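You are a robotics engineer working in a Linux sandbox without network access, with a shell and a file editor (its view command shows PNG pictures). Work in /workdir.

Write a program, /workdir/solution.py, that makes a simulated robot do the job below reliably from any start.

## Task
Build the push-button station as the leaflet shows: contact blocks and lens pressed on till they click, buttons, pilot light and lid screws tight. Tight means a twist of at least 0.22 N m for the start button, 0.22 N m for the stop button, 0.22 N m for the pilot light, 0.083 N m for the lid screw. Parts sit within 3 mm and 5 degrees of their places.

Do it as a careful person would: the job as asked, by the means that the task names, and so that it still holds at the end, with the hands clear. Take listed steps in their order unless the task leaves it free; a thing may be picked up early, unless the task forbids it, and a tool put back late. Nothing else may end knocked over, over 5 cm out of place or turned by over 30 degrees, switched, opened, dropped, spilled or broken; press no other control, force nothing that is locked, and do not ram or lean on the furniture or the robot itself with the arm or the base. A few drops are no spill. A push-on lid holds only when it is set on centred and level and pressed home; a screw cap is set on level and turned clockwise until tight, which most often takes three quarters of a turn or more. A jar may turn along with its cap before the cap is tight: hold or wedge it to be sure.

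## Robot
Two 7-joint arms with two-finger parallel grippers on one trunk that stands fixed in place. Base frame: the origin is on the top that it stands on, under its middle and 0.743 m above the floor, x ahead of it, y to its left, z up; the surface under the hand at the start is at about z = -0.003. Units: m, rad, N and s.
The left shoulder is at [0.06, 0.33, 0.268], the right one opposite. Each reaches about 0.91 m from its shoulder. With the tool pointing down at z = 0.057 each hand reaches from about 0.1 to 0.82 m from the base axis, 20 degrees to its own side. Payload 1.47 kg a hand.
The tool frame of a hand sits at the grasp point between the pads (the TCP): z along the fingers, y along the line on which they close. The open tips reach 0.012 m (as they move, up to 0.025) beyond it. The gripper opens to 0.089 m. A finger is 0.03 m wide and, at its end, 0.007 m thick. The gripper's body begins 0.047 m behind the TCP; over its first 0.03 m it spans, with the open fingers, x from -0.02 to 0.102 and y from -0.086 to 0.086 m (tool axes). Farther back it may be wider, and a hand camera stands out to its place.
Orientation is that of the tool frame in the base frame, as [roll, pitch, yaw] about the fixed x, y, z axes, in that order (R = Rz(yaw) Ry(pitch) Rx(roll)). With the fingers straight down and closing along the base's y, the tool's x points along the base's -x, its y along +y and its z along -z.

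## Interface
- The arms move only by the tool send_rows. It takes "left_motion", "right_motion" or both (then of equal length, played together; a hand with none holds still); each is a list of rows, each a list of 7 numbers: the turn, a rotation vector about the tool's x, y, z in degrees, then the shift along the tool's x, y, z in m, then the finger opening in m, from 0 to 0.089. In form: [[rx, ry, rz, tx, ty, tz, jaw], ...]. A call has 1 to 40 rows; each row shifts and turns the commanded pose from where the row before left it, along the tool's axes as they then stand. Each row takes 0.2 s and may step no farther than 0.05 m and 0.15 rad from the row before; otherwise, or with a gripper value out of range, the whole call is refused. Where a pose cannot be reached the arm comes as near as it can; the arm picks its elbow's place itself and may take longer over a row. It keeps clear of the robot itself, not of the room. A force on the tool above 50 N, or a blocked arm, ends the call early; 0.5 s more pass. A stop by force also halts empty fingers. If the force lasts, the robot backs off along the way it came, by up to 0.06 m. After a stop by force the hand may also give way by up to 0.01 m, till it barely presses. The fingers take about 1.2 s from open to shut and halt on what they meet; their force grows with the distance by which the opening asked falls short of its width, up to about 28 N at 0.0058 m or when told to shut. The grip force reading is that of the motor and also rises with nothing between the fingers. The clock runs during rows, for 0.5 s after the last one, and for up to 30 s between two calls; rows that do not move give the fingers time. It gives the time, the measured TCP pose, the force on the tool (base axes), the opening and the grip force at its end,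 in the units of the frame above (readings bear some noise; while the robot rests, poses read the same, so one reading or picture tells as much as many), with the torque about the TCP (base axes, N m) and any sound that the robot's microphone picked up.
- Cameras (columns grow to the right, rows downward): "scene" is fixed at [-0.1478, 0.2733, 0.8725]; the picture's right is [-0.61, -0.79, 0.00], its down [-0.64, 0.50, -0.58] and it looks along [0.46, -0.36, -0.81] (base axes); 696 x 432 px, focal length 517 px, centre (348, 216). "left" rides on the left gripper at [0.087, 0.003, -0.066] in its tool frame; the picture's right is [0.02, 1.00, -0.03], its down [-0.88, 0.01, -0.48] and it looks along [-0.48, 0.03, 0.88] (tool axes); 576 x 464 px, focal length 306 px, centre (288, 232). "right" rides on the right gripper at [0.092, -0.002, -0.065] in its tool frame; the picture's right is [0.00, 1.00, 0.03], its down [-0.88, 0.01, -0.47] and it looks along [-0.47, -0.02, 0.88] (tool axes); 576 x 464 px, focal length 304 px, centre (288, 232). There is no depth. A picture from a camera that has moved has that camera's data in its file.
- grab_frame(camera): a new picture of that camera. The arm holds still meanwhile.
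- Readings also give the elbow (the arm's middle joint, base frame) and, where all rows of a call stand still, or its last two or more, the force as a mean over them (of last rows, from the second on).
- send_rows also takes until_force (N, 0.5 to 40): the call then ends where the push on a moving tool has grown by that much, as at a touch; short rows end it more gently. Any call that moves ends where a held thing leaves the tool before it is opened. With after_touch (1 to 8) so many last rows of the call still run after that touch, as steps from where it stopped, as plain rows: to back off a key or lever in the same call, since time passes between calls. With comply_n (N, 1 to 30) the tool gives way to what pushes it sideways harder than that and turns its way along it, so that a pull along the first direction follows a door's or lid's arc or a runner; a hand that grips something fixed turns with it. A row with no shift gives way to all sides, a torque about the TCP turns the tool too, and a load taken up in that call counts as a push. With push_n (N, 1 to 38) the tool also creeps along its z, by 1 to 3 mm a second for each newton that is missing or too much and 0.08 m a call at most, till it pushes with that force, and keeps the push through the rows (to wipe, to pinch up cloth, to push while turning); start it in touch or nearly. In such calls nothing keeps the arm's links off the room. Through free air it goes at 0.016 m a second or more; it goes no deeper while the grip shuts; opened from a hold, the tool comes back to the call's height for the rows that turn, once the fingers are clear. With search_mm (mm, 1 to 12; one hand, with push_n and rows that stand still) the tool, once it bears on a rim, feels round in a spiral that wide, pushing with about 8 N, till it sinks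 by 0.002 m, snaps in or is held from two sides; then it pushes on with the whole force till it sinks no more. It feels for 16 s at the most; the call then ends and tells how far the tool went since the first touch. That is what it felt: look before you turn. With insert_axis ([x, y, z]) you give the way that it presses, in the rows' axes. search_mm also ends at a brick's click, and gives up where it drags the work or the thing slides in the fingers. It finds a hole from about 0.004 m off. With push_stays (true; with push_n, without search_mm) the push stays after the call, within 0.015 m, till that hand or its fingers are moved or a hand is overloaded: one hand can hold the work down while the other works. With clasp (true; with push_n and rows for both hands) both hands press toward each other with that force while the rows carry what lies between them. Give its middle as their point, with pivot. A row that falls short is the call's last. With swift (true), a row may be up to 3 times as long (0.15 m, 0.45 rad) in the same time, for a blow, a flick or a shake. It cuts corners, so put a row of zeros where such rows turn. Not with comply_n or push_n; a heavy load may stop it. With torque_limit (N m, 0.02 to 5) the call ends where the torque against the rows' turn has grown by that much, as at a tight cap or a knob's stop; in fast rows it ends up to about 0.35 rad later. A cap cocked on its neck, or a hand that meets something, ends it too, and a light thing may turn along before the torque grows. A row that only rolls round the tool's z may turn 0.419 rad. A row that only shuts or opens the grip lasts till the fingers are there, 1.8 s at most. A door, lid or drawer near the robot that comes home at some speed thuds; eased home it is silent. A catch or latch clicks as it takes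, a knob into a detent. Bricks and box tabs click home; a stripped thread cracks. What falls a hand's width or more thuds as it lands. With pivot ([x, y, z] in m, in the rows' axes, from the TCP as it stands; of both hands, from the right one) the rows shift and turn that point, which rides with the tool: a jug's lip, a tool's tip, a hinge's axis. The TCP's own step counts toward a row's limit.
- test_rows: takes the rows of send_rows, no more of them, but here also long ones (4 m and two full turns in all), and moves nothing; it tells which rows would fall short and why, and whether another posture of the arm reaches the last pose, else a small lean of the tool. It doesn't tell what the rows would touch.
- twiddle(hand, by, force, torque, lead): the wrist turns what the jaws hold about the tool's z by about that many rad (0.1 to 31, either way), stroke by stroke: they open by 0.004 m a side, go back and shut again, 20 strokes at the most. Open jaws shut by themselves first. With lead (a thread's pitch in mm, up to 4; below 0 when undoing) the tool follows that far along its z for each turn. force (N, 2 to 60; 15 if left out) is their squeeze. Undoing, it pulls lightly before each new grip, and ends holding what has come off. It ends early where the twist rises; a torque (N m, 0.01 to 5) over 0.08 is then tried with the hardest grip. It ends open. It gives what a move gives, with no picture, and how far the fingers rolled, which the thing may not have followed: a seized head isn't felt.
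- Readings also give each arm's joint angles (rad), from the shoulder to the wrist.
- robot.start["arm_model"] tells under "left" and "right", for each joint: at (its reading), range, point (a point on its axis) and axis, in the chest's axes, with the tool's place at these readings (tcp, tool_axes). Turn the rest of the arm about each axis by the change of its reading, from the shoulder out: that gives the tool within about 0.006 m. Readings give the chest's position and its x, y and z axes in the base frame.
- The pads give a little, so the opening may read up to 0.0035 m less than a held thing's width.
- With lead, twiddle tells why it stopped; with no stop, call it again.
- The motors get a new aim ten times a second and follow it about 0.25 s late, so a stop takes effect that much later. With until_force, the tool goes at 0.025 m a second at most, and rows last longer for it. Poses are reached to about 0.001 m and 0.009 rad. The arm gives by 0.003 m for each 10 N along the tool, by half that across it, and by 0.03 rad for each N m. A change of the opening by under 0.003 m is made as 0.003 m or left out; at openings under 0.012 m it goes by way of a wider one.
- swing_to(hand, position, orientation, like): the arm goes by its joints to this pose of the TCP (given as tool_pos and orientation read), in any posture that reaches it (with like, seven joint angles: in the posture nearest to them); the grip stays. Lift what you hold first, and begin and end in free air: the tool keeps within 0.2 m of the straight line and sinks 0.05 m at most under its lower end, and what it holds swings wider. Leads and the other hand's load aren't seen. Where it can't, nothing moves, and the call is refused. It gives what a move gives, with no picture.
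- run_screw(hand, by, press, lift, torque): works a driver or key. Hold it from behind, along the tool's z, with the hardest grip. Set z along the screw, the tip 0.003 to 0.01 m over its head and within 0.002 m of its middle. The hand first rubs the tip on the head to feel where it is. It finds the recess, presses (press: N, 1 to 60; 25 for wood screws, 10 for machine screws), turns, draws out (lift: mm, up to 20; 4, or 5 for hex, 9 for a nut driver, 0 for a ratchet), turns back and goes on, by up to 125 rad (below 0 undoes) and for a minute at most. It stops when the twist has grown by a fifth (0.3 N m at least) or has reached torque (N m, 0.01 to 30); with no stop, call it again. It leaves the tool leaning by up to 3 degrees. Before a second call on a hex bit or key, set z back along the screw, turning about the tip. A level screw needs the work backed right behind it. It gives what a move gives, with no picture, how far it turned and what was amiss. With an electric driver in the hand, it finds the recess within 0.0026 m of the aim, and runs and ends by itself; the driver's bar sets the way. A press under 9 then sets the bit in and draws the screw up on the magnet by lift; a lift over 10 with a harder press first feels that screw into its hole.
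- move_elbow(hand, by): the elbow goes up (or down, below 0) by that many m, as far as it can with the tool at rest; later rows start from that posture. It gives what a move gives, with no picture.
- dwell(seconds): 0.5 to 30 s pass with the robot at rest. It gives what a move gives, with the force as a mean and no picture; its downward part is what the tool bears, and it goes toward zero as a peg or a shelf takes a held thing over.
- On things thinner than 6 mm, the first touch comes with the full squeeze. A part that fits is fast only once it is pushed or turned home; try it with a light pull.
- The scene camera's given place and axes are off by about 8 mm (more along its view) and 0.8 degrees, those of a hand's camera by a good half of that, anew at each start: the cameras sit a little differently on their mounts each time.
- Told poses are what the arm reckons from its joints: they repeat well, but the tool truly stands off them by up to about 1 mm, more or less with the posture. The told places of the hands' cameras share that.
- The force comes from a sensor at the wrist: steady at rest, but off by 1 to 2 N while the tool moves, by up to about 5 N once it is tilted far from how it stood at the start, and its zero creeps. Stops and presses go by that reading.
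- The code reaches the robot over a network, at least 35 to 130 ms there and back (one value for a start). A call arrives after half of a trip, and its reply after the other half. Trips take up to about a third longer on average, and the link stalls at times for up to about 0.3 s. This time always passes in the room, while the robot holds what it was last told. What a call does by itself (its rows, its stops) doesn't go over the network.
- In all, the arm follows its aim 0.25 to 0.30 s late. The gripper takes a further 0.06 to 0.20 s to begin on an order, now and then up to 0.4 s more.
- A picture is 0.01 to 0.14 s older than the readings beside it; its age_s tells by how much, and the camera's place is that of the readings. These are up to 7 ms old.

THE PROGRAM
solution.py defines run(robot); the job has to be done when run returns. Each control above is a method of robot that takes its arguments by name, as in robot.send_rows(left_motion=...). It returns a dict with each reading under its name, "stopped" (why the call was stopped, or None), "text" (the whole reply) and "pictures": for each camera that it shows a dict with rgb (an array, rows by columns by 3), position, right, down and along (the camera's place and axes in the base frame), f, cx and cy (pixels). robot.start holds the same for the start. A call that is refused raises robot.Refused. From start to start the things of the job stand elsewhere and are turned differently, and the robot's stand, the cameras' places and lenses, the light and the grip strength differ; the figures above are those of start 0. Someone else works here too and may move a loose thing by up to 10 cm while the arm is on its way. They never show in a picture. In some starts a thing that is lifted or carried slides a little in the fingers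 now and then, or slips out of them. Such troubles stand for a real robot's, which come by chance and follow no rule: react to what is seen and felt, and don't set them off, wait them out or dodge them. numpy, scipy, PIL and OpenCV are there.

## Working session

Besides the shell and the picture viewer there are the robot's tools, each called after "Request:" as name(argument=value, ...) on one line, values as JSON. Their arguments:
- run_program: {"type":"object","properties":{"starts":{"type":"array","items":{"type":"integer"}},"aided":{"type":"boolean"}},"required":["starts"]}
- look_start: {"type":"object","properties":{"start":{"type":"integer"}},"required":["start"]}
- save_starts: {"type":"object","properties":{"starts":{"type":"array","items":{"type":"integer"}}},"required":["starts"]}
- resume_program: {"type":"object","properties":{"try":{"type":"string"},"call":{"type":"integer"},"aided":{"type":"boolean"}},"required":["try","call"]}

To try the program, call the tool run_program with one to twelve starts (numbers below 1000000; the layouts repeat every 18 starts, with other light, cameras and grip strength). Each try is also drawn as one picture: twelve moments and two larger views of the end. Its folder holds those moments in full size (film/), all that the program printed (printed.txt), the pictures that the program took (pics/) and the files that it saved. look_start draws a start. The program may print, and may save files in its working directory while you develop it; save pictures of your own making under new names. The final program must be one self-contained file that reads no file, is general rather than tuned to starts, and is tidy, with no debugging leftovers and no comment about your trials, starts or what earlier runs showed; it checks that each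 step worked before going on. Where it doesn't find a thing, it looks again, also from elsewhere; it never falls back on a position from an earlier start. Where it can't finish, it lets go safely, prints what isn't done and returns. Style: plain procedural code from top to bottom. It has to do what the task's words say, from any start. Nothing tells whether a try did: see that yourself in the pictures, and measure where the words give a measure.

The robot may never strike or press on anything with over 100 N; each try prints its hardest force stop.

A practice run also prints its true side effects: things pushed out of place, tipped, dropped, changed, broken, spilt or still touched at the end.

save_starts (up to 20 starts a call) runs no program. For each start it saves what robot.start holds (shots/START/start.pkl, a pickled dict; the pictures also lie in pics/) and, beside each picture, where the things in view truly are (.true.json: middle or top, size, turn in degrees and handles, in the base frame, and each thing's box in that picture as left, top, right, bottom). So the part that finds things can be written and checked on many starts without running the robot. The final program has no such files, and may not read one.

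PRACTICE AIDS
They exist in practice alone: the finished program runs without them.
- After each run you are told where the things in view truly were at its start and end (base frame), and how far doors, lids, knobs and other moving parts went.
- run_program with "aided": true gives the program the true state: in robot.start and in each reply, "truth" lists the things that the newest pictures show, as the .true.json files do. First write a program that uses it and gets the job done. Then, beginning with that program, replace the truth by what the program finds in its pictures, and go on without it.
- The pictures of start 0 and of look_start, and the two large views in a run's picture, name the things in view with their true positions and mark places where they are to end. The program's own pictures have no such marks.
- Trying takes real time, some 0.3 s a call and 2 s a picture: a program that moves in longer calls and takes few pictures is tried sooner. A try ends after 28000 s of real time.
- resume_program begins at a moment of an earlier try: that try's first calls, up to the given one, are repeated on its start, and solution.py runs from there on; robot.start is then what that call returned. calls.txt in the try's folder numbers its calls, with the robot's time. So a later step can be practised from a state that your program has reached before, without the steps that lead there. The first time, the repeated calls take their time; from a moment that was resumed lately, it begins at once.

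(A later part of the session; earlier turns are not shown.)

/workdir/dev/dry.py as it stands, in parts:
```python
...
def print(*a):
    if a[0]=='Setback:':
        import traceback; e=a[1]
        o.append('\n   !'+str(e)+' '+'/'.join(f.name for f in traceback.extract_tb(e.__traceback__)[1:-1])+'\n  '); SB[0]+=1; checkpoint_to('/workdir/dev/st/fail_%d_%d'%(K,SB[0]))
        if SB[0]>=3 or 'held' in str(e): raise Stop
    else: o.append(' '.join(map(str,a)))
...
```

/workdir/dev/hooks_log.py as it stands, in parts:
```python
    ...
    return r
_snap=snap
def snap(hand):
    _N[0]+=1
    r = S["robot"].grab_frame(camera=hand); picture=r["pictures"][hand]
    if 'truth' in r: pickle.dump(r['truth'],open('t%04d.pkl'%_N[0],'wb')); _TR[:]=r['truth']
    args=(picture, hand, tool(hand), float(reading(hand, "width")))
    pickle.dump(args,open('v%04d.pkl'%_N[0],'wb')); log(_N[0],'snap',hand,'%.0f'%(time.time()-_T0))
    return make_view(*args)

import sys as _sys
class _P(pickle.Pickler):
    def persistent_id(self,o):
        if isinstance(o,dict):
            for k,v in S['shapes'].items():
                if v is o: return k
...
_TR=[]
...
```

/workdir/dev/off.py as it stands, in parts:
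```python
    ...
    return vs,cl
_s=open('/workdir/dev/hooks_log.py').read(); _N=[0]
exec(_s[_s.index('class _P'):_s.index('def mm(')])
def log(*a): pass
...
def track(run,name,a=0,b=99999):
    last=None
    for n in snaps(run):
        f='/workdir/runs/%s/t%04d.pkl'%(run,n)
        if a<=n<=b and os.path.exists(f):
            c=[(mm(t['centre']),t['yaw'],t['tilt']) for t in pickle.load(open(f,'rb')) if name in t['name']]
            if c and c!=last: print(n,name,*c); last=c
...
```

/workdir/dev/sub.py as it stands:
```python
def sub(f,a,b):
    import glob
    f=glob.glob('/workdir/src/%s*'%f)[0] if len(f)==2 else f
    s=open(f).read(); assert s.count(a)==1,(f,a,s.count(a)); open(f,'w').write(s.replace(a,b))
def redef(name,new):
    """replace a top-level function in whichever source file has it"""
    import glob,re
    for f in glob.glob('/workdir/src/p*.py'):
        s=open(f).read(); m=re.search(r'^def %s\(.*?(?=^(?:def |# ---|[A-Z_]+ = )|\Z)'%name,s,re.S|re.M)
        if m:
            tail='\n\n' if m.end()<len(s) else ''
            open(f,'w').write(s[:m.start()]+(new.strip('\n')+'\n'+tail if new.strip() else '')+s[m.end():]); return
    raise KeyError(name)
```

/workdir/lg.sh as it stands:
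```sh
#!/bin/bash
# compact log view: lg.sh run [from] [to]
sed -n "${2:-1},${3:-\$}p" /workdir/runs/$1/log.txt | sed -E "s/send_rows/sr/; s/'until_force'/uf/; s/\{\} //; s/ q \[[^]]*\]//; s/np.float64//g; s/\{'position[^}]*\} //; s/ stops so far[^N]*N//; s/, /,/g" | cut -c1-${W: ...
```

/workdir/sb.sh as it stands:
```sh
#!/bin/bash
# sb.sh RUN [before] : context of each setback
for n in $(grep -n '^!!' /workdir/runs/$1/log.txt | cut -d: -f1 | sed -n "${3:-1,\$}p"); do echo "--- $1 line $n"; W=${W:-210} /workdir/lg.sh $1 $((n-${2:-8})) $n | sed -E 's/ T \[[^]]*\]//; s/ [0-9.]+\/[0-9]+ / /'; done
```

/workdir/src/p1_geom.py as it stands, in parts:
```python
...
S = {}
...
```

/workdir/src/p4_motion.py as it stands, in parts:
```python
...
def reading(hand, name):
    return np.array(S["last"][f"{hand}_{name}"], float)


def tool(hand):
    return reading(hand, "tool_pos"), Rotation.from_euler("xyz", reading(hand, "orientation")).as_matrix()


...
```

Request:
run_program(starts=[18,19,21,23,25,26,28,29,30,31,32,33], aided=true)

```text
start 18: the program ran to its end; ended at 1027 s after 594 calls; force stops 0; side effects: st lid is still touched; st start is still touched; picture: runs/045_start18/film.png
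truly, at the start (base frame, m): button box base middle [0.339, -0.104, 0.024], turned -98.0 degrees; cable grommet middle [0.334, 0.081, 0.006], turned -97.0 degrees; blanking grommet middle [0.457, -0.252, 0.006], turned -76.0 degrees; button box lid middle [0.373, 0.236, 0.015], turned -158.0 degrees; green legend plate middle [0.515, -0.371, -0.001], turned 177.0 degrees; red legend plate middle [0.384, -0.471, -0.001], turned -113.0 degrees; white legend plate middle [0.262, -0.249, -0.001], turned -119.0 degrees; green contact block middle [0.375, -0.3, 0.003], turned 163.0 degrees; green contact block middle [0.223, 0.121, 0.003], turned 79.0 degrees; red contact block middle [0.477, 0.1, 0.003], turned 89.0 degrees; red contact block middle [0.445, -0.141, 0.003], turned 160.0 degrees; white contact block middle [0.186, 0.012, 0.003], turned 127.0 degrees; blue contact block middle [0.429, -0.046, 0.003], turned -178.0 degrees; start button middle [0.209, -0.556, 0.013], turned -30.0 degrees; stop button middle [0.431, -0.365, 0.014], turned -80.0 degrees; pilot light middle [0.159, -0.406, 0.013], turned 155.0 degrees
truly, at the end (base frame, m): button box base middle [0.302, -0.038, 0.024], turned -94.0 degrees; blanking grommet middle [0.287, -0.133, 0.012], turned 86.0 degrees; button box lid middle [0.302, -0.037, 0.039], turned -94.0 degrees; green legend plate middle [0.302, 0.013, 0.056], turned -94.0 degrees; red legend plate middle [0.299, -0.037, 0.056], turned -94.0 degrees; white legend plate middle [0.296, -0.088, 0.056], turned -93.0 degrees; red contact block middle [0.307, -0.025, 0.019], turned -94.0 degrees; red contact block middle [0.305, -0.051, 0.019], turned -94.0 degrees; start button middle [0.309, 0.013, 0.06], turned 79.0 degrees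; pilot light middle [0.302, -0.088, 0.062], turned 29.0 degrees; amber lens middle [0.181, 0.155, 0.004], turned 25.0 degrees; lid screw middle [0.48, -0.07, 0.001], turned -171.0 degrees; button station leaflet middle [0.661, -0.215, 0.134], turned -90.0 degrees; red screwdriver middle [0.408, -0.561, 0.103], turned -112.0 degrees
CRASH

start 19: the program did not end by itself; ended at 122 s after 59 calls; force stops 0; side effects: none; picture: runs/045_start19/film.png
truly, at the start (base frame, m): button box base middle [0.315, 0.086, 0.025], turned -82.0 degrees; cable grommet middle [0.171, -0.004, 0.005], turned -8.0 degrees; blanking grommet middle [0.109, 0.25, 0.005], turned 166.0 degrees; button box lid middle [0.165, 0.499, 0.015], turned 175.0 degrees; green legend plate middle [0.115, 0.042, -0.002], turned 178.0 degrees; red legend plate middle [0.199, 0.2, -0.002], turned -40.0 degrees; white legend plate middle [0.126, -0.091, -0.002], turned -2.0 degrees; green contact block middle [0.106, 0.173, 0.002], turned 90.0 degrees; green contact block middle [0.479, 0.354, 0.002], turned -168.0 degrees; red contact block middle [0.274, 0.344, 0.002], turned 141.0 degrees; red contact block middle [0.449, 0.128, 0.002], turned 69.0 degrees; white contact block middle [0.226, 0.398, 0.002], turned -26.0 degrees; blue contact block middle [0.39, 0.352, 0.002], turned 162.0 degrees; start button middle [0.204, 0.115, 0.012], turned -74.0 degrees; stop button middle [0.42, -0.005, 0.014], turned 174.0 degrees; pilot light middle [0.36, 0.274, 0.013], turned -61.0 degrees
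truly, at the end (base frame, m): button box base middle [0.315, 0.086, 0.025], turned -82.0 degrees; cable grommet middle [0.171, -0.004, 0.005], turned -8.0 degrees; blanking grommet middle [0.109, 0.25, 0.005], turned 166.0 degrees; button box lid middle [0.165, 0.499, 0.015], turned 175.0 degrees; green legend plate middle [0.115, 0.042, -0.002], turned 178.0 degrees; red legend plate middle [0.199, 0.2, -0.002], turned -40.0 degrees; white legend plate middle [0.126, -0.091, -0.002], turned -2.0 degrees; green contact block middle [0.106, 0.173, 0.002], turned 90.0 degrees; green contact block middle [0.479, 0.354, 0.002], turned -168.0 degrees; red contact block middle [0.274, 0.344, 0.002], turned 141.0 degrees; red contact block middle [0.449, 0.128, 0.002], turned 69.0 degrees; white contact block middle [0.226, 0.398, 0.002], turned -26.0 degrees; blue contact block middle [0.39, 0.352, 0.002], turned 162.0 degrees; start button middle [0.204, 0.115, 0.012], turned -74.0 degrees; stop button middle [0.42, -0.005, 0.014], turned 174.0 degrees; pilot light middle [0.36, 0.274, 0.013], turned -61.0 degrees

start 21: the program ran to its end; ended at 1536 s after 813 calls; force stops 0; side effects: st lid is still touched; st start is still touched; picture: runs/045_start21/film.png
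truly, at the start (base frame, m): button box base middle [0.371, -0.085, 0.018], turned 35.0 degrees; cable grommet middle [0.368, 0.045, 0.0], turned 108.0 degrees; blanking grommet middle [0.335, 0.333, 0.0], turned -163.0 degrees; button box lid middle [0.409, 0.194, 0.009], turned -91.0 degrees; green legend plate middle [0.373, -0.203, -0.007], turned 53.0 degrees; red legend plate middle [0.149, -0.053, -0.007], turned -37.0 degrees; white legend plate middle [0.201, -0.37, -0.007], turned 82.0 degrees; green contact block middle [0.071, 0.227, -0.003], turned 8.0 degrees; green contact block middle [0.289, 0.126, -0.003], turned -20.0 degrees; red contact block middle [0.196, -0.23, -0.003], turned -2.0 degrees; red contact block middle [0.259, 0.214, -0.003], turned 102.0 degrees; white contact block middle [0.473, -0.241, -0.003], turned 22.0 degrees; blue contact block middle [0.068, 0.15, -0.003], turned 79.0 degrees; start button middle [0.556, -0.334, 0.007], turned 93.0 degrees; stop button middle [0.232, -0.503, 0.008], turned -139.0 degrees; pilot light middle [0.357, -0.439, 0.007], turned -175.0 degrees
truly, at the end (base frame, m): button box base middle [0.303, -0.024, 0.018], turned 87.0 degrees; blanking grommet middle [0.318, 0.075, 0.006], turned -93.0 degrees; button box lid middle [0.303, -0.024, 0.033], turned 87.0 degrees; green legend plate middle [0.304, -0.076, 0.051], turned 87.0 degrees; red legend plate middle [0.306, -0.024, 0.051], turned 85.0 degrees; white legend plate middle [0.31, 0.028, 0.051], turned 87.0 degrees; red contact block middle [0.298, -0.037, 0.014], turned 87.0 degrees; red contact block middle [0.3, -0.011, 0.014], turned -93.0 degrees; start button middle [0.296, -0.076, 0.055], turned -120.0 degrees; stop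 button middle [0.232, -0.503, 0.008], turned -139.0 degrees; pilot light middle [0.302, 0.029, 0.057], turned 147.0 degrees; amber lens middle [0.214, 0.102, -0.002], turned -123.0 degrees; lid screw middle [0.368, -0.273, -0.006], turned 89.0 degrees; button station leaflet middle [0.613, -0.018, 0.129], turned -81.0 degrees; red screwdriver middle [0.422, -0.434, 0.1], turned -104.0 degrees
[268] Setback: the red block lies otherwise than it seemed to
[276] Setback: the fingers did not get to the red block
[593] Setback: the white plate slipped out of the fingers
CRASH

start 23: the program ran to its end; ended at 1463 s after 830 calls; force stops 0; side effects: st box is still touched; st lid is still touched; st start is still touched; picture: runs/045_start23/film.png
truly, at the start (base frame, m): button box base middle [0.291, -0.168, 0.025], turned -102.0 degrees; cable grommet middle [0.198, -0.269, 0.008], turned 164.0 degrees; blanking grommet middle [0.445, -0.31, 0.008], turned 80.0 degrees; button box lid middle [0.446, 0.022, 0.017], turned -130.0 degrees; green legend plate middle [0.219, -0.432, 0.001], turned -87.0 degrees; red legend plate middle [0.065, -0.47, 0.001], turned -3.0 degrees; white legend plate middle [0.56, -0.546, 0.001], turned 31.0 degrees; green contact block middle [0.339, 0.08, 0.005], turned -83.0 degrees; red contact block middle [0.215, -0.206, 0.005], turned -43.0 degrees; red contact block middle [0.454, -0.213, 0.005], turned -30.0 degrees; white contact block middle [0.409, -0.19, 0.005], turned -21.0 degrees; start button middle [0.324, -0.52, 0.014], turned 164.0 degrees; stop button middle [0.404, -0.38, 0.016], turned -28.0 degrees; pilot light middle [0.486, -0.175, 0.015], turned -22.0 degrees; amber lens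 middle [0.389, -0.574, 0.006], turned -27.0 degrees; lid screw middle [0.484, -0.25, 0.003], turned 63.0 degrees
truly, at the end (base frame, m): button box base middle [0.303, -0.049, 0.025], turned -102.0 degrees; cable grommet middle [0.314, 0.043, 0.013], turned 78.0 degrees; blanking grommet middle [0.275, -0.138, 0.013], turned -102.0 degrees; button box lid middle [0.303, -0.05, 0.039], turned -102.0 degrees; green legend plate middle [0.309, -0.001, 0.056], turned -101.0 degrees; red legend plate middle [0.3, -0.049, 0.056], turned -104.0 degrees; white legend plate middle [0.29, -0.097, 0.056], turned -102.0 degrees; red contact block middle [0.304, -0.062, 0.021], turned 79.0 degrees; white contact block middle [0.299, -0.086, 0.022], turned 78.0 degrees; start button middle [0.316, -0.002, 0.06], turned 106.0 degrees; stop button middle [0.404, -0.38, 0.016], turned -28.0 degrees; pilot light middle [0.296, -0.098, 0.063], turned 54.0 degrees; amber lens middle [0.389, -0.574, 0.006], turned -27.0 degrees; lid screw middle [0.345, -0.422, 0.003], turned -27.0 degrees; button station leaflet middle [0.637, -0.275, 0.141], turned -92.0 degrees
[84] Setback: the base slipped out of the fingers
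[413] Setback: the left arm did not get through
[415] Setback: the left arm did not get through
[595] Setback: the red plate slipped out of the fingers
[636] Setback: the red plate may have tipped as it was set down
CRASH

start 25: the program ran to its end; ended at 1141 s after 634 calls; force stops 0; side effects: st lid is still touched; st start is still touched; picture: runs/045_start25/film.png
truly, at the start (base frame, m): button box base middle [0.274, 0.199, 0.023], turned 168.0 degrees; cable grommet middle [0.395, 0.083, 0.003], turned -2.0 degrees; blanking grommet middle [0.29, -0.027, 0.003], turned -172.0 degrees; button box lid middle [0.532, 0.334, 0.013], turned -169.0 degrees; green legend plate middle [0.249, -0.376, -0.004], turned 65.0 degrees; red legend plate middle [0.482, 0.015, -0.004], turned -111.0 degrees; white legend plate middle [0.226, -0.083, -0.004], turned -107.0 degrees; green contact block middle [0.503, 0.412, 0.0], turned 18.0 degrees; green contact block middle [0.288, 0.424, 0.0], turned 94.0 degrees; red contact block middle [0.349, 0.285, 0.0], turned 17.0 degrees; red contact block middle [0.471, -0.041, 0.0], turned -111.0 degrees; white contact block middle [0.41, 0.033, 0.0], turned 177.0 degrees; blue contact block middle [0.265, 0.293, 0.0], turned 162.0 degrees; start button middle [0.396, -0.254, 0.01], turned -121.0 degrees; stop button middle [0.487, -0.348, 0.012], turned 36.0 degrees; pilot light middle [0.581, -0.279, 0.011], turned -24.0 degrees
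truly, at the end (base frame, m): button box base middle [0.243, 0.064, 0.023], turned -102.0 degrees; blanking grommet middle [0.212, -0.035, 0.01], turned 79.0 degrees; button box lid middle [0.242, 0.064, 0.038], turned -101.0 degrees; green legend plate middle [0.25, 0.119, 0.057], turned -102.0 degrees; red legend plate middle [0.239, 0.065, 0.057], turned -102.0 degrees; white legend plate middle [0.228, 0.011, 0.057], turned -101.0 degrees; red contact block middle [0.244, 0.05, 0.018], turned -102.0 degrees; start button middle [0.257, 0.117, 0.061], turned 177.0 degrees; stop button middle [0.487, -0.348, 0.012], turned 36.0 degrees; pilot light middle [0.236, 0.009, 0.064], turned 175.0 degrees; lid screw middle [0.352, -0.05, -0.003], turned 3.0 degrees; red screwdriver middle [0.422, -0.351, 0.108], turned -111.0 degrees; button station leaflet middle [0.67, 0.036, 0.135], turned -90.0 degrees
[89] Setback: the right arm did not get through
[226] Setback: the red block is not between the fingers
CRASH

start 26: the program ran to its end; ended at 1133 s after 647 calls; force stops 0; side effects: st lid is still touched; st start is still touched; picture: runs/045_start26/film.png
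truly, at the start (base frame, m): button box base middle [0.314, -0.189, 0.026], turned -76.0 degrees; cable grommet middle [0.402, 0.221, 0.006], turned 126.0 degrees; blanking grommet middle [0.47, -0.052, 0.006], turned 109.0 degrees; button box lid middle [0.41, 0.079, 0.016], turned -84.0 degrees; green legend plate middle [0.477, -0.295, -0.001], turned 107.0 degrees; red legend plate middle [0.407, -0.245, -0.001], turned -69.0 degrees; white legend plate middle [0.373, -0.409, -0.001], turned 128.0 degrees; green contact block middle [0.296, -0.004, 0.003], turned -142.0 degrees; green contact block middle [0.24, -0.028, 0.003], turned -66.0 degrees; red contact block middle [0.075, -0.165, 0.003], turned 149.0 degrees; red contact block middle [0.469, -0.131, 0.003], turned 23.0 degrees; white contact block middle [0.101, 0.077, 0.003], turned -47.0 degrees; blue contact block middle [0.396, -0.183, 0.003], turned -103.0 degrees; start button middle [0.366, -0.485, 0.014], turned 20.0 degrees; stop button middle [0.539, -0.455, 0.015], turned -44.0 degrees; pilot light middle [0.217, -0.341, 0.014], turned 176.0 degrees
truly, at the end (base frame, m): button box base middle [0.302, 0.0, 0.026], turned -91.0 degrees; blanking grommet middle [0.291, -0.106, 0.013], turned 90.0 degrees; button box lid middle [0.302, 0.001, 0.042], turned -91.0 degrees; green legend plate middle [0.299, 0.058, 0.062], turned -91.0 degrees; red legend plate middle [0.298, 0.001, 0.062], turned -91.0 degrees; white legend plate middle [0.298, -0.055, 0.062], turned -91.0 degrees; red contact block middle [0.306, 0.014, 0.021], turned 89.0 degrees; red contact block middle [0.306, -0.014, 0.021], turned 89.0 degrees; start button middle [0.307, 0.057, 0.066], turned 29.0 degrees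; stop button middle [0.539, -0.455, 0.015], turned -44.0 degrees; pilot light middle [0.305, -0.055, 0.069], turned -119.0 degrees; amber lens middle [0.167, -0.247, 0.004], turned 51.0 degrees; button station leaflet middle [0.637, -0.172, 0.134], turned -87.0 degrees
[534] Setback: the left arm did not get through
CRASH

start 28: the program ran to its end; ended at 1665 s after 918 calls; force stops 0; side effects: st lid is still touched; st start is still touched; picture: runs/045_start28/film.png
truly, at the start (base frame, m): button box base middle [0.39, -0.099, 0.018], turned -58.0 degrees; cable grommet middle [0.2, -0.045, -0.001], turned 74.0 degrees; blanking grommet middle [0.08, 0.047, -0.001], turned 21.0 degrees; button box lid middle [0.396, 0.117, 0.009], turned -39.0 degrees; green legend plate middle [0.359, -0.395, -0.008], turned -176.0 degrees; red legend plate middle [0.243, 0.075, -0.008], turned 146.0 degrees; white legend plate middle [0.184, -0.264, -0.008], turned 18.0 degrees; green contact block middle [0.491, -0.028, -0.004], turned 10.0 degrees; green contact block middle [0.129, 0.231, -0.004], turned -45.0 degrees; red contact block middle [0.127, 0.15, -0.004], turned -99.0 degrees; red contact block middle [0.4, 0.284, -0.004], turned 140.0 degrees; white contact block middle [0.26, -0.107, -0.004], turned -151.0 degrees; blue contact block middle [0.248, 0.175, -0.004], turned 107.0 degrees; start button middle [0.354, -0.28, 0.006], turned -120.0 degrees; stop button middle [0.16, -0.132, 0.008], turned -73.0 degrees; pilot light middle [0.382, -0.234, 0.007], turned 145.0 degrees
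truly, at the end (base frame, m): button box base middle [0.339, -0.028, 0.018], turned -91.0 degrees; cable grommet middle [0.331, 0.075, 0.005], turned 90.0 degrees; blanking grommet middle [0.329, -0.129, 0.005], turned -91.0 degrees; button box lid middle [0.339, -0.027, 0.034], turned -91.0 degrees; green legend plate middle [0.337, 0.027, 0.052], turned 89.0 degrees; red legend plate middle [0.336, -0.027, 0.052], turned -91.0 degrees; white legend plate middle [0.336, -0.081, 0.052], turned -89.0 degrees; red contact block middle [0.343, -0.041, 0.013], turned -91.0 degrees; white contact block middle [0.343, -0.068, 0.013], turned 90.0 degrees; start button middle [0.344, 0.027, 0.056], turned 106.0 degrees; stop button middle [0.16, -0.132, 0.008], turned -73.0 degrees; pilot light middle [0.343, -0.081, 0.06], turned -89.0 degrees; amber lens middle [0.193, -0.199, -0.002], turned -52.0 degrees; button station leaflet middle [0.632, -0.076, 0.125], turned -87.0 degrees; red screwdriver middle [0.398, -0.474, 0.102], turned -109.0 degrees
[484] Setback: the green plate slipped out of the fingers
[597] Setback: the green plate may have tipped as it was set down
[686] Setback: the green plate slipped out of the fingers
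[750] Setback: the green plate did not go in
CRASH

start 29: the program ran to its end; ended at 1081 s after 663 calls; force stops 0; side effects: st lid is still touched; st start is still touched; picture: runs/045_start29/film.png
truly, at the start (base frame, m): button box base middle [0.442, -0.395, 0.025], turned 122.0 degrees; cable grommet middle [0.446, -0.112, 0.005], turned -33.0 degrees; blanking grommet middle [0.347, 0.101, 0.005], turned -32.0 degrees; button box lid middle [0.292, 0.066, 0.015], turned -38.0 degrees; green legend plate middle [0.594, -0.194, -0.002], turned -67.0 degrees; red legend plate middle [0.351, -0.234, -0.002], turned -105.0 degrees; white legend plate middle [0.854, -0.192, -0.002], turned -147.0 degrees; green contact block middle [0.403, -0.18, 0.002], turned -154.0 degrees; green contact block middle [0.283, -0.007, 0.002], turned 42.0 degrees; red contact block middle [0.356, -0.111, 0.002], turned -30.0 degrees; red contact block middle [0.188, 0.05, 0.002], turned 69.0 degrees; white contact block middle [0.251, -0.161, 0.002], turned 41.0 degrees; blue contact block middle [0.299, -0.349, 0.002], turned 50.0 degrees; start button middle [0.545, -0.54, 0.013], turned -132.0 degrees; stop button middle [0.484, -0.235, 0.014], turned -41.0 degrees; pilot light middle [0.521, -0.092, 0.013], turned 120.0 degrees
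truly, at the end (base frame, m): button box base middle [0.222, -0.078, 0.025], turned -102.0 degrees; cable grommet middle [0.234, 0.026, 0.012], turned 78.0 degrees; blanking grommet middle [0.191, -0.178, 0.012], turned -102.0 degrees; button box lid middle [0.222, -0.078, 0.041], turned -102.0 degrees; green legend plate middle [0.23, -0.024, 0.059], turned -102.0 degrees; red legend plate middle [0.219, -0.078, 0.059], turned -102.0 degrees; white legend plate middle [0.207, -0.131, 0.059], turned -102.0 degrees; red contact block middle [0.223, -0.092, 0.02], turned -102.0 degrees; start button middle [0.237, -0.025, 0.063], turned -100.0 degrees; stop button middle [0.484, -0.235, 0.014], turned -41.0 degrees; pilot light middle [0.214, -0.133, 0.066], turned -158.0 degrees; lid screw middle [0.702, -0.322, 0.0], turned 2.0 degrees; button station leaflet middle [0.601, 0.089, 0.129], turned -38.0 degrees
CRASH

start 30: the program ran to its end; ended at 1315 s after 738 calls; force stops 0; side effects: st lid is still touched; st start is still touched; picture: runs/045_start30/film.png
truly, at the start (base frame, m): button box base middle [0.375, -0.304, 0.021], turned 150.0 degrees; blanking grommet middle [0.292, -0.09, 0.003], turned 93.0 degrees; button box lid middle [0.46, 0.026, 0.012], turned -72.0 degrees; green legend plate middle [0.219, -0.392, 0.005], turned 100.0 degrees; red legend plate middle [0.17, -0.29, -0.003], turned 66.0 degrees; white legend plate middle [0.335, -0.445, -0.003], turned 138.0 degrees; green contact block middle [0.489, -0.122, 0.0], turned -136.0 degrees; green contact block middle [0.105, 0.12, 0.0], turned 40.0 degrees; red contact block middle [0.191, -0.146, 0.0], turned 44.0 degrees; red contact block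 middle [0.348, -0.051, 0.0], turned 24.0 degrees; white contact block middle [0.43, -0.197, 0.0], turned 88.0 degrees; blue contact block middle [0.286, -0.152, 0.0], turned -135.0 degrees; start button middle [0.113, -0.456, 0.01], turned 43.0 degrees; stop button middle [0.23, -0.216, 0.011], turned 149.0 degrees; pilot light middle [0.158, -0.222, 0.011], turned 85.0 degrees; amber lens middle [0.364, -0.126, 0.002], turned -155.0 degrees
truly, at the end (base frame, m): button box base middle [0.293, 0.039, 0.021], turned -102.0 degrees; blanking grommet middle [0.265, -0.051, 0.009], turned 78.0 degrees; button box lid middle [0.293, 0.039, 0.035], turned -102.0 degrees; green legend plate middle [0.301, 0.088, 0.052], turned -102.0 degrees; red legend plate middle [0.29, 0.039, 0.052], turned -103.0 degrees; white legend plate middle [0.28, -0.009, 0.052], turned -102.0 degrees; red contact block middle [0.294, 0.026, 0.017], turned 78.0 degrees; start button middle [0.307, 0.087, 0.056], turned 157.0 degrees; stop button middle [0.23, -0.216, 0.011], turned 149.0 degrees; pilot light middle [0.286, -0.01, 0.058], turned -136.0 degrees; amber lens middle [0.364, -0.126, 0.002], turned -155.0 degrees; lid screw middle [0.433, -0.512, -0.002], turned -7.0 degrees; lid screw middle [0.187, -0.346, -0.002], turned -94.0 degrees; button station leaflet middle [0.617, -0.282, 0.126], turned -94.0 degrees
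[479] Setback: the green plate may have tipped as it was set down
[633] Setback: the left arm did not get through
CRASH

start 31: the program ran to its end; ended at 1487 s after 748 calls; force stops 0; side effects: st lid is still touched; st start is still touched; picture: runs/045_start31/film.png
truly, at the start (base frame, m): button box base middle [0.184, -0.054, 0.02], turned -114.0 degrees; cable grommet middle [0.234, 0.208, 0.001], turned -115.0 degrees; blanking grommet middle [0.477, 0.338, 0.001], turned 114.0 degrees; button box lid middle [0.411, 0.308, 0.011], turned -96.0 degrees; green legend plate middle [0.357, -0.039, -0.006], turned 134.0 degrees; red legend plate middle [0.413, -0.251, -0.006], turned -72.0 degrees; white legend plate middle [0.463, -0.043, -0.006], turned -180.0 degrees; green contact block middle [0.331, 0.35, -0.002], turned -89.0 degrees; green contact block middle [0.367, 0.04, -0.002], turned 174.0 degrees; red contact block middle [0.287, 0.415, -0.002], turned 18.0 degrees; red contact block middle [0.293, 0.197, -0.002], turned -83.0 degrees; white contact block middle [0.246, 0.347, -0.002], turned 169.0 degrees; blue contact block middle [0.354, 0.115, -0.002], turned -110.0 degrees; start button middle [0.205, -0.235, 0.008], turned 70.0 degrees; stop button middle [0.39, -0.179, 0.009], turned 177.0 degrees; pilot light middle [0.561, -0.26, 0.009], turned 51.0 degrees
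truly, at the end (base frame, m): button box base middle [0.261, 0.025, 0.02], turned -100.0 degrees; cable grommet middle [0.27, 0.126, 0.007], turned 80.0 degrees; blanking grommet middle [0.234, -0.073, 0.007], turned 80.0 degrees; button box lid middle [0.261, 0.025, 0.035], turned -100.0 degrees; green legend plate middle [0.267, 0.078, 0.054], turned -100.0 degrees; red legend plate middle [0.258, 0.026, 0.054], turned -100.0 degrees; white legend plate middle [0.248, -0.027, 0.054], turned -101.0 degrees; red contact block middle [0.263, 0.011, 0.015], turned -100.0 degrees; white contact block middle [0.258, -0.015, 0.015], turned -100.0 degrees; start button middle [0.275, 0.077, 0.057], turned -132.0 degrees; stop button middle [0.39, -0.179, 0.009], turned 177.0 degrees; pilot light middle [0.255, -0.029, 0.06], turned -135.0 degrees; amber lens middle [0.356, -0.049, -0.001], turned -45.0 degrees; red screwdriver middle [0.446, -0.327, 0.103], turned -104.0 degrees; button station leaflet middle [0.641, 0.08, 0.131], turned -86.0 degrees
[195] Setback: the red block is not between the fingers
[499] Setback: the red plate slipped out of the fingers
[543] Setback: the red plate may have tipped as it was set down
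[616] Setback: the red plate may have tipped as it was set down
CRASH

start 32: the program ran to its end; ended at 1298 s after 745 calls; force stops 0; side effects: st lid is still touched; st start is still touched; picture: runs/045_start32/film.png
truly, at the start (base frame, m): button box base middle [0.281, -0.101, 0.022], turned -81.0 degrees; cable grommet middle [0.14, -0.084, 0.004], turned -35.0 degrees; blanking grommet middle [0.206, 0.114, 0.004], turned 154.0 degrees; button box lid middle [0.364, 0.156, 0.013], turned 89.0 degrees; green legend plate middle [0.497, -0.408, -0.004], turned 85.0 degrees; red legend plate middle [0.36, -0.103, -0.004], turned -14.0 degrees; white legend plate middle [0.085, -0.152, -0.004], turned -94.0 degrees; green contact block middle [0.346, -0.03, 0.0], turned -112.0 degrees; red contact block middle [0.439, -0.004, 0.0], turned -140.0 degrees; white contact block middle [0.292, 0.115, 0.0], turned -61.0 degrees; blue contact block middle [0.455, -0.292, 0.0], turned -30.0 degrees; start button middle [0.18, -0.401, 0.01], turned -85.0 degrees; stop button middle [0.415, -0.239, 0.012], turned -106.0 degrees; pilot light middle [0.365, -0.412, 0.011], turned 146.0 degrees; amber lens middle [0.213, 0.02, 0.002], turned 125.0 degrees; lid screw middle [0.312, -0.274, -0.002], turned -110.0 degrees
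truly, at the end (base frame, m): button box base middle [0.281, -0.04, 0.022], turned -91.0 degrees; cable grommet middle [0.274, 0.061, 0.01], turned -91.0 degrees; blanking grommet middle [0.269, -0.14, 0.01], turned 89.0 degrees; button box lid middle [0.28, -0.04, 0.037], turned -91.0 degrees; green legend plate middle [0.278, 0.013, 0.056], turned -93.0 degrees; red legend plate middle [0.277, -0.04, 0.056], turned -92.0 degrees; white legend plate middle [0.276, -0.093, 0.056], turned -91.0 degrees; red contact block middle [0.285, -0.053, 0.017], turned 89.0 degrees; white contact block middle [0.284, -0.08, 0.017], turned -91.0 degrees; start button middle [0.286, 0.013, 0.059], turned 136.0 degrees; stop button middle [0.415, -0.239, 0.012], turned -106.0 degrees; pilot light middle [0.283, -0.093, 0.062], turned -126.0 degrees; amber lens middle [0.213, 0.02, 0.002], turned 125.0 degrees; button station leaflet middle [0.579, -0.066, 0.126], turned -87.0 degrees; red screwdriver middle [0.381, -0.472, 0.105], turned -106.0 degrees
[176] Setback: the red block is not between the fingers
CRASH

start 33: the program ran to its end; ended at 1206 s after 698 calls; force stops 0; side effects: st lid is still touched; st start is still touched; picture: runs/045_start33/film.png
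truly, at the start (base frame, m): button box base middle [0.173, 0.149, 0.023], turned 87.0 degrees; cable grommet middle [0.328, 0.292, 0.005], turned 45.0 degrees; blanking grommet middle [0.083, 0.19, 0.005], turned 147.0 degrees; button box lid middle [0.382, 0.049, 0.014], turned -54.0 degrees; green legend plate middle [0.461, -0.14, -0.002], turned -53.0 degrees; red legend plate middle [0.221, -0.096, -0.002], turned -3.0 degrees; white legend plate middle [0.275, -0.345, -0.002], turned 73.0 degrees; green contact block middle [0.377, 0.272, 0.002], turned 22.0 degrees; green contact block middle [0.475, 0.2, 0.002], turned -154.0 degrees; red contact block middle [0.353, 0.395, 0.002], turned 132.0 degrees; red contact block middle [0.412, 0.213, 0.002], turned 105.0 degrees; white contact block middle [0.506, 0.364, 0.002], turned -59.0 degrees; blue contact block middle [0.169, 0.004, 0.002], turned -116.0 degrees; start button middle [0.46, -0.279, 0.012], turned -67.0 degrees; stop button middle [0.386, -0.128, 0.013], turned -69.0 degrees; pilot light middle [0.361, -0.244, 0.012], turned -167.0 degrees
truly, at the end (base frame, m): button box base middle [0.242, 0.053, 0.023], turned 79.0 degrees; blanking grommet middle [0.269, 0.147, 0.011], turned 79.0 degrees; button box lid middle [0.242, 0.052, 0.038], turned 79.0 degrees; green legend plate middle [0.235, 0.0, 0.056], turned 79.0 degrees; red legend plate middle [0.245, 0.051, 0.056], turned 79.0 degrees; white legend plate middle [0.255, 0.102, 0.056], turned 79.0 degrees; red contact block middle [0.235, 0.041, 0.019], turned -101.0 degrees; red contact block middle [0.24, 0.066, 0.019], turned 79.0 degrees; start button middle [0.228, 0.002, 0.06], turned -149.0 degrees; stop button middle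 [0.386, -0.128, 0.013], turned -69.0 degrees; pilot light middle [0.248, 0.104, 0.062], turned 30.0 degrees; amber lens middle [0.155, -0.247, 0.003], turned 91.0 degrees; lid screw middle [0.157, -0.071, -0.001], turned -159.0 degrees; lid screw middle [0.464, -0.083, -0.001], turned -140.0 degrees; red screwdriver middle [0.364, -0.348, 0.104], turned -114.0 degrees; button station leaflet middle [0.636, 0.035, 0.138], turned -94.0 degrees
[534] Setback: the red plate lies otherwise than it seemed to
CRASH
```

```bash
cd /workdir; tail -8 runs/045_start18/log.txt | cut -c1-200; echo; tail -3 runs/045_start19/log.txt | cut -c1-200; cat runs/045_start19/printed.txt | tail -5; ls runs/045_start19 | grep -v -E '^[tv][0-9]'; awk 'NR<=14 || NR%12==0' mon.txt | head -50; dmesg 2>/dev/null | tail -3
```

```text
    twist = wring(hand, 0.31, 80)
  File "solution.py", line 2464, in g
    r=f(*a,**k)
  File "solution.py", line 2142, in wring
    twist = reading(hand, "wrist_torque")[2] - S["untwisted"]
                                               ~^^^^^^^^^^^^^
KeyError: 'untwisted'


57 snap right 194
58 122.1/196 swing_to r 0 {'position': [0.34, 0.069, 0.126]} [340.2, 69.0, 126.2] F [-0.1, 0.0, 0.0] T [0.01, -0.01, 0.01] w 0.0889 g 0.1 q [0.96, 0.19, -0.0, 2.12, 0.0, 0.83, 1.66]
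59 snap right 197
calls.txt
film
film.png
log.txt
pics
printed.txt
solution.pyawk: fatal: cannot open file `mon.txt' for reading: No such file or directory
```

```bash
cd /workdir && python - <<'E'
exec(open('dev/sub.py').read())
s=open('dev/hooks_log.py').read()
a=s.index('_snap=snap'); b=s.index('import sys as _sys')
s=s[:a]+'''_snap=snap
class _Cam:
    def __init__(s,r): s.r=r
    def grab_frame(s,camera):
        _N[0]+=1; r=s.r.grab_frame(camera=camera)
        if 'truth' in r: pickle.dump(r['truth'],open('t%04d.pkl'%_N[0],'wb')); _TR[:]=r['truth']
        pickle.dump((r['pictures'][camera],camera,tool(camera),float(reading(camera,'width'))),open('v%04d.pkl'%_N[0],'wb')); log(_N[0],'snap',camera,'%.0f'%(time.time()-_T0))
        return r
def snap(hand):
    r=S['robot']; S['robot']=_Cam(r)
    try: return _snap(hand)
    finally: S['robot']=r

'''+s[b:]
open('dev/hooks_log.py','w').write(s)
E
cat > dev/t36.py <<'E'
exec(open('dev/off.py').read())
for run,name,a,b in (('045_start25','red contact',200,245),('045_start31','red contact',170,215),('045_start32','red contact',150,195),('045_start21','red contact',240,290),('045_start33','red legend',500,545)):
    print(run); track(run,name,a,b)
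E
python dev/t36.py | sed 's/\.0//g'
```

```text
045_start25
200 red contact ([349, 285, 0], 17, 90) ([450, -104, 13], 90, 0)
211 red contact ([349, 285, 0], 17, 90) ([247, 72, 76], 80, 0)
219 red contact ([349, 285, 0], 17, 90) ([247, 72, 18], 80, 0)
235 red contact ([386, 258, 0], 16, 90) ([247, 72, 18], 80, 0)
045_start31
171 red contact ([287, 415, -2], 18, 90) ([293, 197, -2], -83, 90)
180 red contact ([287, 415, -2], 18, 90) ([453, 71, 38], 113, 90)
185 red contact ([287, 415, -2], 18, 90) ([453, 71, -2], -90, 90)
200 red contact ([287, 415, -2], 18, 90) ([385, 43, -2], -95, 90)
045_start32
153 red contact ([439, -4, 0], -140, 90)
163 red contact ([410, -14, 40], 89, 90)
168 red contact ([410, -14, 0], 90, 90)
185 red contact ([355, -15, 0], 82, 90)
045_start21
240 red contact ([428, -96, 50], 90, 4) ([259, 214, -3], 102, 90)
245 red contact ([428, -98, 9], 90, 0) ([259, 214, -3], 102, 90)
257 red contact ([297, -32, 65], 90, 0) ([259, 214, -3], 102, 90)
265 red contact ([297, -34, 14], 90, 0) ([259, 214, -3], 102, 90)
045_start33
504 red legend ([221, -96, -2], -3, 0)
529 red legend ([364, -6, 38], 57, 0)
534 red legend ([364, -5, -2], 57, 0)
```

```bash
cd /workdir && ./sb.sh 045_start25 8 2 | cut -c1-170; ./sb.sh 045_start21 9 2,3 | cut -c1-190;  ./sb.sh 045_start28 10 | cut -c1-190
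```

```text
--- 045_start25 line 319
220 swing_to r 0 [346.1,283.1,88.6] F [0.1,0.7,0.2] w 0.0441 g 0.0
221 sr r 1 [346.0,283.1,88.6] F [0.4,0.6,-0.1] w 0.0499 g 0.1
222 snap right 1020
   # refit red block [-0.1,-1.0,-0.0] -2.7 0.67
223 sr r 1 [344.1,283.3,68.8] F [0.4,0.9,0.2] w 0.0499 g 0.0
224 sr r 5 {uf: 7.0} [344.3,283.6,28.0] F [0.3,0.9,0.0] w 0.0499 g 0.1
225 sr r 5 {uf: 4.0} [344.3,284.3,25.5] F [-0.2,0.2,2.5] w 0.0499 g 0.5
226 sr r 1 [344.5,283.9,23.5] F [-0.1,0.5,-0.2] w 0.0 g 22.5
!! Setback: the red block is not between the fingers
--- 045_start21 line 380
   # take red block 8.48 right [258.8,214.5,-3.3] grip [-23.7,0.0,31.5] w 36.1 lean 26 64 to [426.0,-64.0,-9.0]
270 sr r 4 [256.5,225.3,91.4] F [-0.1,0.1,-0.4] w 0.0483 g 0.1 right hand out of reach,approached as far as the arm can: row 4 (row 4: the arm would meet the other arm; short by 0
271 sr r 1 [256.7,225.4,91.6] F [0.4,0.0,-0.5] w 0.0483 g 0.1
272 snap right 1223
   # refit red block [-0.3,0.3,-0.0] -0.2 0.66
273 sr r 1 [256.7,225.4,91.5] F [0.2,0.3,-0.6] w 0.0483 g 0.1 right hand out of reach,approached as far as the arm can: row 1 (row 1: the arm would meet the other arm; short by 0
274 sr r 7 {uf: 7.0} [256.7,225.4,91.5] F [0.7,-0.1,-0.5] w 0.0483 g 0.1 right hand out of reach,approached as far as the arm can: row 1 (row 1: the arm would meet the other arm;
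275 sr r 40 {uf: 4.0} [257.3,225.9,86.5] F [0.0,0.2,-0.2] w 0.0483 g 0.1
276 sr r 32 {uf: 4.0} [257.3,225.9,86.5] F [0.2,0.1,-0.4] w 0.0483 g 0.1
!! Setback: the fingers did not get to the red block
--- 045_start21 line 835
587 sr r 1 [415.4,-176.1,14.6] F [-0.1,0.1,-0.5] w 0.0483 g 27.4
588 sr r 3 [415.2,-176.4,64.5] F [-0.1,-0.2,-0.6] w 0.0483 g 27.3
589 sr r 1 [415.1,-176.6,81.3] F [0.3,0.0,-0.5] w 0.0483 g 27.0
590 swing_to r 0 [304.8,31.4,115.5] F [0.2,-0.2,-0.3] w 0.0483 g 27.0
591 snap right 1791
   # inhand white plate [0.3,-0.1,0.3] [0.0,0.7,-0.0] 0.4
   # refit box [-0.1,-0.3,0.2] 0.1 0.74
592 sr r 1 [304.8,30.6,99.9] F [0.2,0.1,-0.5] w 0.0483 g 27.3
593 sr LOST stopped in row 3 (right hand): the held thing left the tool; the commanded pose is now the measured one None [([135.6,763.4,348.2],0.0548),([304.6,31.4,80.0],0.0)]
!! Setback: the white plate slipped out of the fingers
--- 045_start28 line 679
476 snap right 1471
   # refit green plate [0.8,-0.4,-0.0] -0.0 0.68
477 sr r 1 [359.0,-393.7,60.2] F [0.7,-1.2,0.9] w 0.0492 g 0.0
478 sr r 5 {uf: 7.0} [358.6,-393.9,18.9] F [0.8,-1.1,0.7] w 0.0492 g 0.0
479 sr r 10 {uf: 4.0} [358.9,-394.1,12.9] F [0.9,-1.3,1.0] w 0.0492 g 0.1 stopped in row 10 (right hand): TOUCH
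480 sr r 1 [358.7,-394.3,14.9] F [0.8,-1.3,0.6] w 0.0492 g 0.0
481 sr r 1 [358.8,-394.3,15.0] F [0.9,-1.3,0.8] w 0.0374 g 27.5
482 sr r 3 [358.2,-394.9,65.2] F [0.9,-1.3,0.7] w 0.0374 g 28.3
483 sr r 4 [357.8,-394.9,180.8] F [0.8,-1.3,1.2] w 0.0374 g 28.4
484 swing_to LOST stopped (right hand): the held thing left the tool; the commanded pose is now the measured one thud [([136.1,762.9,348.2],0.0207),([388.4,-400.0,261.0],0.0)]
!! Setback: the green plate slipped out of the fingers
--- 045_start28 line 817
589 sr r 1 [451.5,-12.9,80.0] F [1.0,-1.3,0.8] w 0.0374 g 27.3
590 swing_to r 0 [329.2,-113.0,340.9] F [1.1,-1.3,0.7] w 0.0374 g 26.9
591 swing_to r 0 [451.9,-68.9,80.1] F [1.1,-1.1,0.6] w 0.0374 g 27.0
592 sr r 1 [452.0,-69.1,77.9] F [1.3,-1.3,0.7] w 0.0374 g 27.0
593 snap right 1705
   # inhand green plate [0.3,0.2,0.3] [0.0,0.0,-0.0] 0.5
594 sr r 4 {uf: 7.0} [452.4,-68.6,41.8] F [0.9,-1.2,0.6] w 0.0374 g 26.6
595 sr r 8 {uf: 4.0} [452.6,-68.8,38.5] F [1.4,-1.5,1.5] w 0.0374 g 27.1 stopped in row 7 (right hand): TOUCH
596 sr r 1 [452.6,-68.7,38.4] F [1.2,-1.3,0.9] w 0.0474 g 0.1
597 sr r 3 [451.6,-68.6,98.4] F [0.9,-1.4,0.4] w 0.0474 g 0.0
!! Setback: the green plate may have tipped as it was set down
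--- 045_start28 line 940
   # refit green plate [0.1,-0.2,-0.1] -0.4 0.59
678 sr r 1 [451.8,-67.9,57.8] F [0.3,-1.5,0.8] w 0.0533 g 0.1
679 sr r 5 {uf: 7.0} [452.3,-68.4,17.2] F [0.5,-1.3,0.7] w 0.0533 g 0.0
680 sr r 8 {uf: 4.0} [452.5,-68.2,12.4] F [0.8,-1.5,1.1] w 0.0533 g 0.0 stopped in row 7 (right hand): TOUCH
681 sr r 1 [452.7,-68.4,13.7] F [0.5,-1.3,0.4] w 0.0533 g 0.0
682 sr r 1 [452.7,-68.4,13.7] F [0.4,-1.5,0.8] w 0.0496 g 26.9
683 sr r 3 [452.2,-69.0,64.3] F [0.6,-1.2,0.6] w 0.0496 g 27.0
684 sr r 1 [452.0,-69.0,80.2] F [0.6,-1.2,0.8] w 0.0496 g 26.6
685 swing_to r 0 [315.7,-96.6,341.3] F [0.4,-1.3,0.4] w 0.0496 g 27.1
686 swing_to LOST stopped (right hand): the held thing left the tool; the commanded pose is now the measured one thud [([137.4,762.9,348.1],0.0585),([331.1,-66.2,301.0],0.0118)]
!! Setback: the green plate slipped out of the fingers
--- 045_start28 line 1035
745 sr l 1 {uf: 7.0} [335.0,27.1,79.1] F [-0.3,-0.1,-0.3] w 0.0496 g 25.9
746 sr l 8 {uf: 4.0} [335.7,27.2,78.3] F [-0.1,-0.2,-0.1] w 0.0496 g 26.2 stopped in row 4 (left hand): TOUCH
   # over green plate [-0.9,-1.0,4.6] 
   # over green plate [-0.9,-1.0,4.6] 
747 sr l 1 [335.8,27.3,81.3] F [-0.2,-0.1,-0.4] w 0.0496 g 25.9
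748 sr l 1 {uf: 7.0} [336.4,25.0,78.2] F [-0.1,0.0,-0.1] w 0.0496 g 25.7
749 sr l 8 {uf: 4.0} [336.6,24.8,78.2] F [-0.2,0.0,0.3] w 0.0496 g 25.7 stopped in row 4 (left hand): TOUCH
   # over green plate [1.3,-0.1,4.5] 
   # over green plate [1.3,-0.1,4.5] 
750 sr l 1 [336.8,24.5,81.4] F [-0.2,-0.2,-0.3] w 0.0496 g 25.9
!! Setback: the green plate did not go in
```

```bash
cd /workdir && cat > dev/t36.py <<'E'
exec(open('dev/off.py').read())
run='045_start28'
track(run,'green legend',470,900)
E
python dev/t36.py | sed 's/\.0//g; s/green legend//' | tr '\n' ';'; echo; W=170 ./lg.sh 045_start28 680 1120 | grep -E "#|==|!!" | grep -v "over green" | cut -c1-170
```

```text
471  ([359, -395, -8], -176, 0);488  ([392, -404, -8], -66, 180);527  ([557, -429, 32], 171, 180);532  ([556, -429, -8], 171, 180);552  ([559, -430, 32], 140, 180);557  ([560, -431, -8], 141, 180);572  ([452, -40, 33], 180, 180);577  ([452, -40, -8], 180, 180);593  ([452, -41, 54], -180, 80);600  ([453, -69, -8], -180, 0);690  ([225, -35, -8], -116, 180);716  ([336, 28, 94], 90, 178);728  ([335, 28, 93], 90, 180);740  ([336, 28, 94], 90, 179);754  ([223, -37, 31], -116, 178);759  ([224, -37, -8], -115, 180);774  ([336, 27, 96], 90, 180);786  ([337, 27, 94], 90, 177);795  ([336, 27, 52], 90, 180);851  ([337, 28, 52], 89, 180);
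== install green plate cpu 178
   # inspect green plate [391.9,-403.6,-8.0] 0.58 [392.0,-403.3,-7.8] [0.0,0.0,-1.0] cpu 0.8
   # plancpu 12.7
   # refit green plate [-0.1,-0.0,-0.3] -0.8 0.64
   # take green plate 3.97 right [391.9,-403.5,-8.1] grip [-20.9,-10.5,-19.0] w 52.3 lean 0 0 to [558.7,-422.6,-5.7]
   # refit green plate [0.0,0.1,-0.0] 0.2 0.65
   # inhand green plate [0.1,-0.1,0.1] [0.0,-0.4,-0.0] 0.17
   # refit green plate [-2.1,0.6,-0.1] -3.3 0.66
   # plancpu 13.1
   # refit green plate [0.3,0.3,-0.2] -0.1 0.59
   # take green plate 3.07 right [555.7,-429.1,-8.0] grip [21.0,-10.4,-19.0] w 51.9 lean 0 0 to [562.7,-424.2,-5.7]
   # refit green plate [-0.7,-0.1,-0.1] 0.2 0.67
   # inhand green plate [-0.2,-0.2,1.3] [-0.1,0.7,0.1] 0.57
   # refit green plate [1.0,-0.8,-0.0] -0.1 0.65
   # plancpu 13.7
   # take green plate 14.49 right [559.6,-430.6,-7.8] grip [0.0,-7.4,-20.7] w 37.2 lean 0 0 to [452.0,-32.6,-5.7]
   # refit green plate [0.1,-0.7,-0.1] 0.0 0.69
   # inhand green plate [0.4,-0.1,0.4] [-0.0,1.1,-0.0] 0.72
   # refit green plate [-1.6,0.8,-0.1] 0.1 0.5
   # plancpu 10.3
   # take green plate 10.67 right [451.3,-39.5,-7.8] grip [0.0,20.9,-22.4] w 37.2 lean 60 40 to [452.0,-43.3,21.9]
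   # refit green plate [0.4,-0.3,-0.0] -0.0 0.61
   # inhand green plate [0.3,0.2,0.3] [0.0,0.0,-0.0] 0.5
!! Setback: the green plate may have tipped as it was set down
== install red plate cpu 238
   # inspect green plate [452.3,-68.4,-7.7] 0.6 [452.3,-68.3,-7.9] [-0.0,-0.0,1.0] cpu 0.8
   # plancpu 0.1
   # take red plate 3.3 right [242.9,75.2,-7.9] grip [0.0,-7.4,23.3] w 49.6 lean 0 0 to 0
   # refit red plate [-0.1,-0.2,-0.2] 0.0 0.62
   # inhand red plate [0.4,0.1,0.4] [-0.0,1.7,0.0] 0.31
   # refit box [0.4,-0.2,-0.2] 0.0 0.66
   # over red plate [-0.1,0.4,0.8] 
   # over red plate [-0.7,-0.2,-0.9] seen
   # sits red plate True 1 0.41
   # TRUE [('button box b',[340.0,-28.0,18.0],-90.0,0),('red legend p',[337.0,-27.0,52.0],-90.0,0)]
== install white plate cpu 241
   # plancpu 2.7
   # take white plate 7.46 left [183.0,-264.1,-8.0] grip [4.1,-7.4,26.1] w 49.6 lean 12 12 to [217.4,56.0,-9.8]
   # refit white plate [0.9,-0.4,-0.2] 0.1 0.77
   # inhand white plate [0.0,0.1,0.0] [-0.0,-0.4,0.0] 0.38
   # refit white plate [-0.5,-0.5,-0.2] -0.1 0.72
   # plancpu 0.1
   # take white plate 3.98 right [209.5,55.0,-7.6] grip [0.0,-7.4,23.3] w 49.6 lean 0 0 to 0
   # refit white plate [0.0,0.3,-0.1] -0.1 0.69
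   # inhand white plate [0.4,-0.3,0.4] [0.0,1.2,-0.0] 0.54
   # refit box [-0.3,0.1,-0.1] 0.1 0.64
   # over white plate [-0.3,0.2,0.3] 
   # over white plate [0.4,-0.1,-0.7] seen
   # sits white plate True 1 0.48
   # TRUE [('button box b',[340.0,-28.0,18.0],-90.0,0),('white legend',[337.0,-82.0,52.0],-90.0,0)]
== install green plate cpu 245
   # plancpu 6.0
   # take green plate 5.26 right [452.3,-68.3,-7.9] grip [0.0,-7.4,23.3] w 49.6 lean 0 0 to 0
   # refit green plate [0.1,-0.2,-0.1] -0.4 0.59
!! Setback: the green plate slipped out of the fingers
== install green plate cpu 251
   # inspect green plate [223.9,-35.3,-7.8] 0.55 [224.3,-35.4,-7.7] [0.0,-0.0,1.0] cpu 1.0
   # plancpu 0.1
   # take green plate 3.82 left [224.3,-35.4,-7.7] grip [0.0,-7.4,23.3] w 49.6 lean 0 0 to 0
   # refit green plate [0.5,0.3,-0.1] 1.1 0.72
   # inhand green plate [0.0,-0.0,0.1] [0.0,0.1,0.0] 0.15
   # refit box [0.2,0.6,-0.0] 0.1 0.71
   # inhand green plate [0.1,0.0,0.1] [0.0,1.3,-0.0] 0.33
   # refit box [0.4,-0.1,0.1] -0.0 0.69
   # inhand green plate [0.1,0.2,0.1] [0.0,1.1,0.0] 0.44
   # refit box [-0.2,-0.2,-0.1] 0.0 0.67
!! Setback: the green plate did not go in
== install green plate cpu 255
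   # inhand green plate [-0.1,0.1,-0.1] [-0.0,0.0,0.0] 0.59
   # refit green plate [-0.8,-1.6,-0.1] 0.8 0.72
   # plancpu 0.1
   # take green plate 4.44 left [224.4,-36.8,-7.5] grip [0.0,-7.4,23.3] w 49.6 lean 0 0 to 0
   # refit green plate [-0.4,-0.2,-0.1] -0.3 0.7
   # inhand green plate [-0.3,-0.1,-0.3] [0.0,0.3,-0.0] 0.29
   # refit box [0.2,0.0,0.1] -0.1 0.7
   # inhand green plate [0.5,-0.1,0.5] [0.0,-0.4,-0.1] 0.39
   # refit box [-0.5,-0.1,0.2] 0.2 0.67
   # sits green plate True 1 0.43
   # TRUE [('button box b',[340.0,-28.0,18.0],-90.0,0),('green legend',[336.0,27.0,52.0],90.0,180)]
== install start button cpu 257
   # plancpu 2.4
   # take start button 2.96 left [354.1,-279.2,6.9] grip [0.0,0.0,41.0] w 31.8 lean 0 0 to 150
   # refit start button [0.3,-0.4,0.0] -1.1 0.59
   # inhand start button [-0.1,-0.1,-0.1] [0.0,-0.5,0.0] 0.51
   # refit box [-0.0,-0.3,0.1] 0.0 0.66
```

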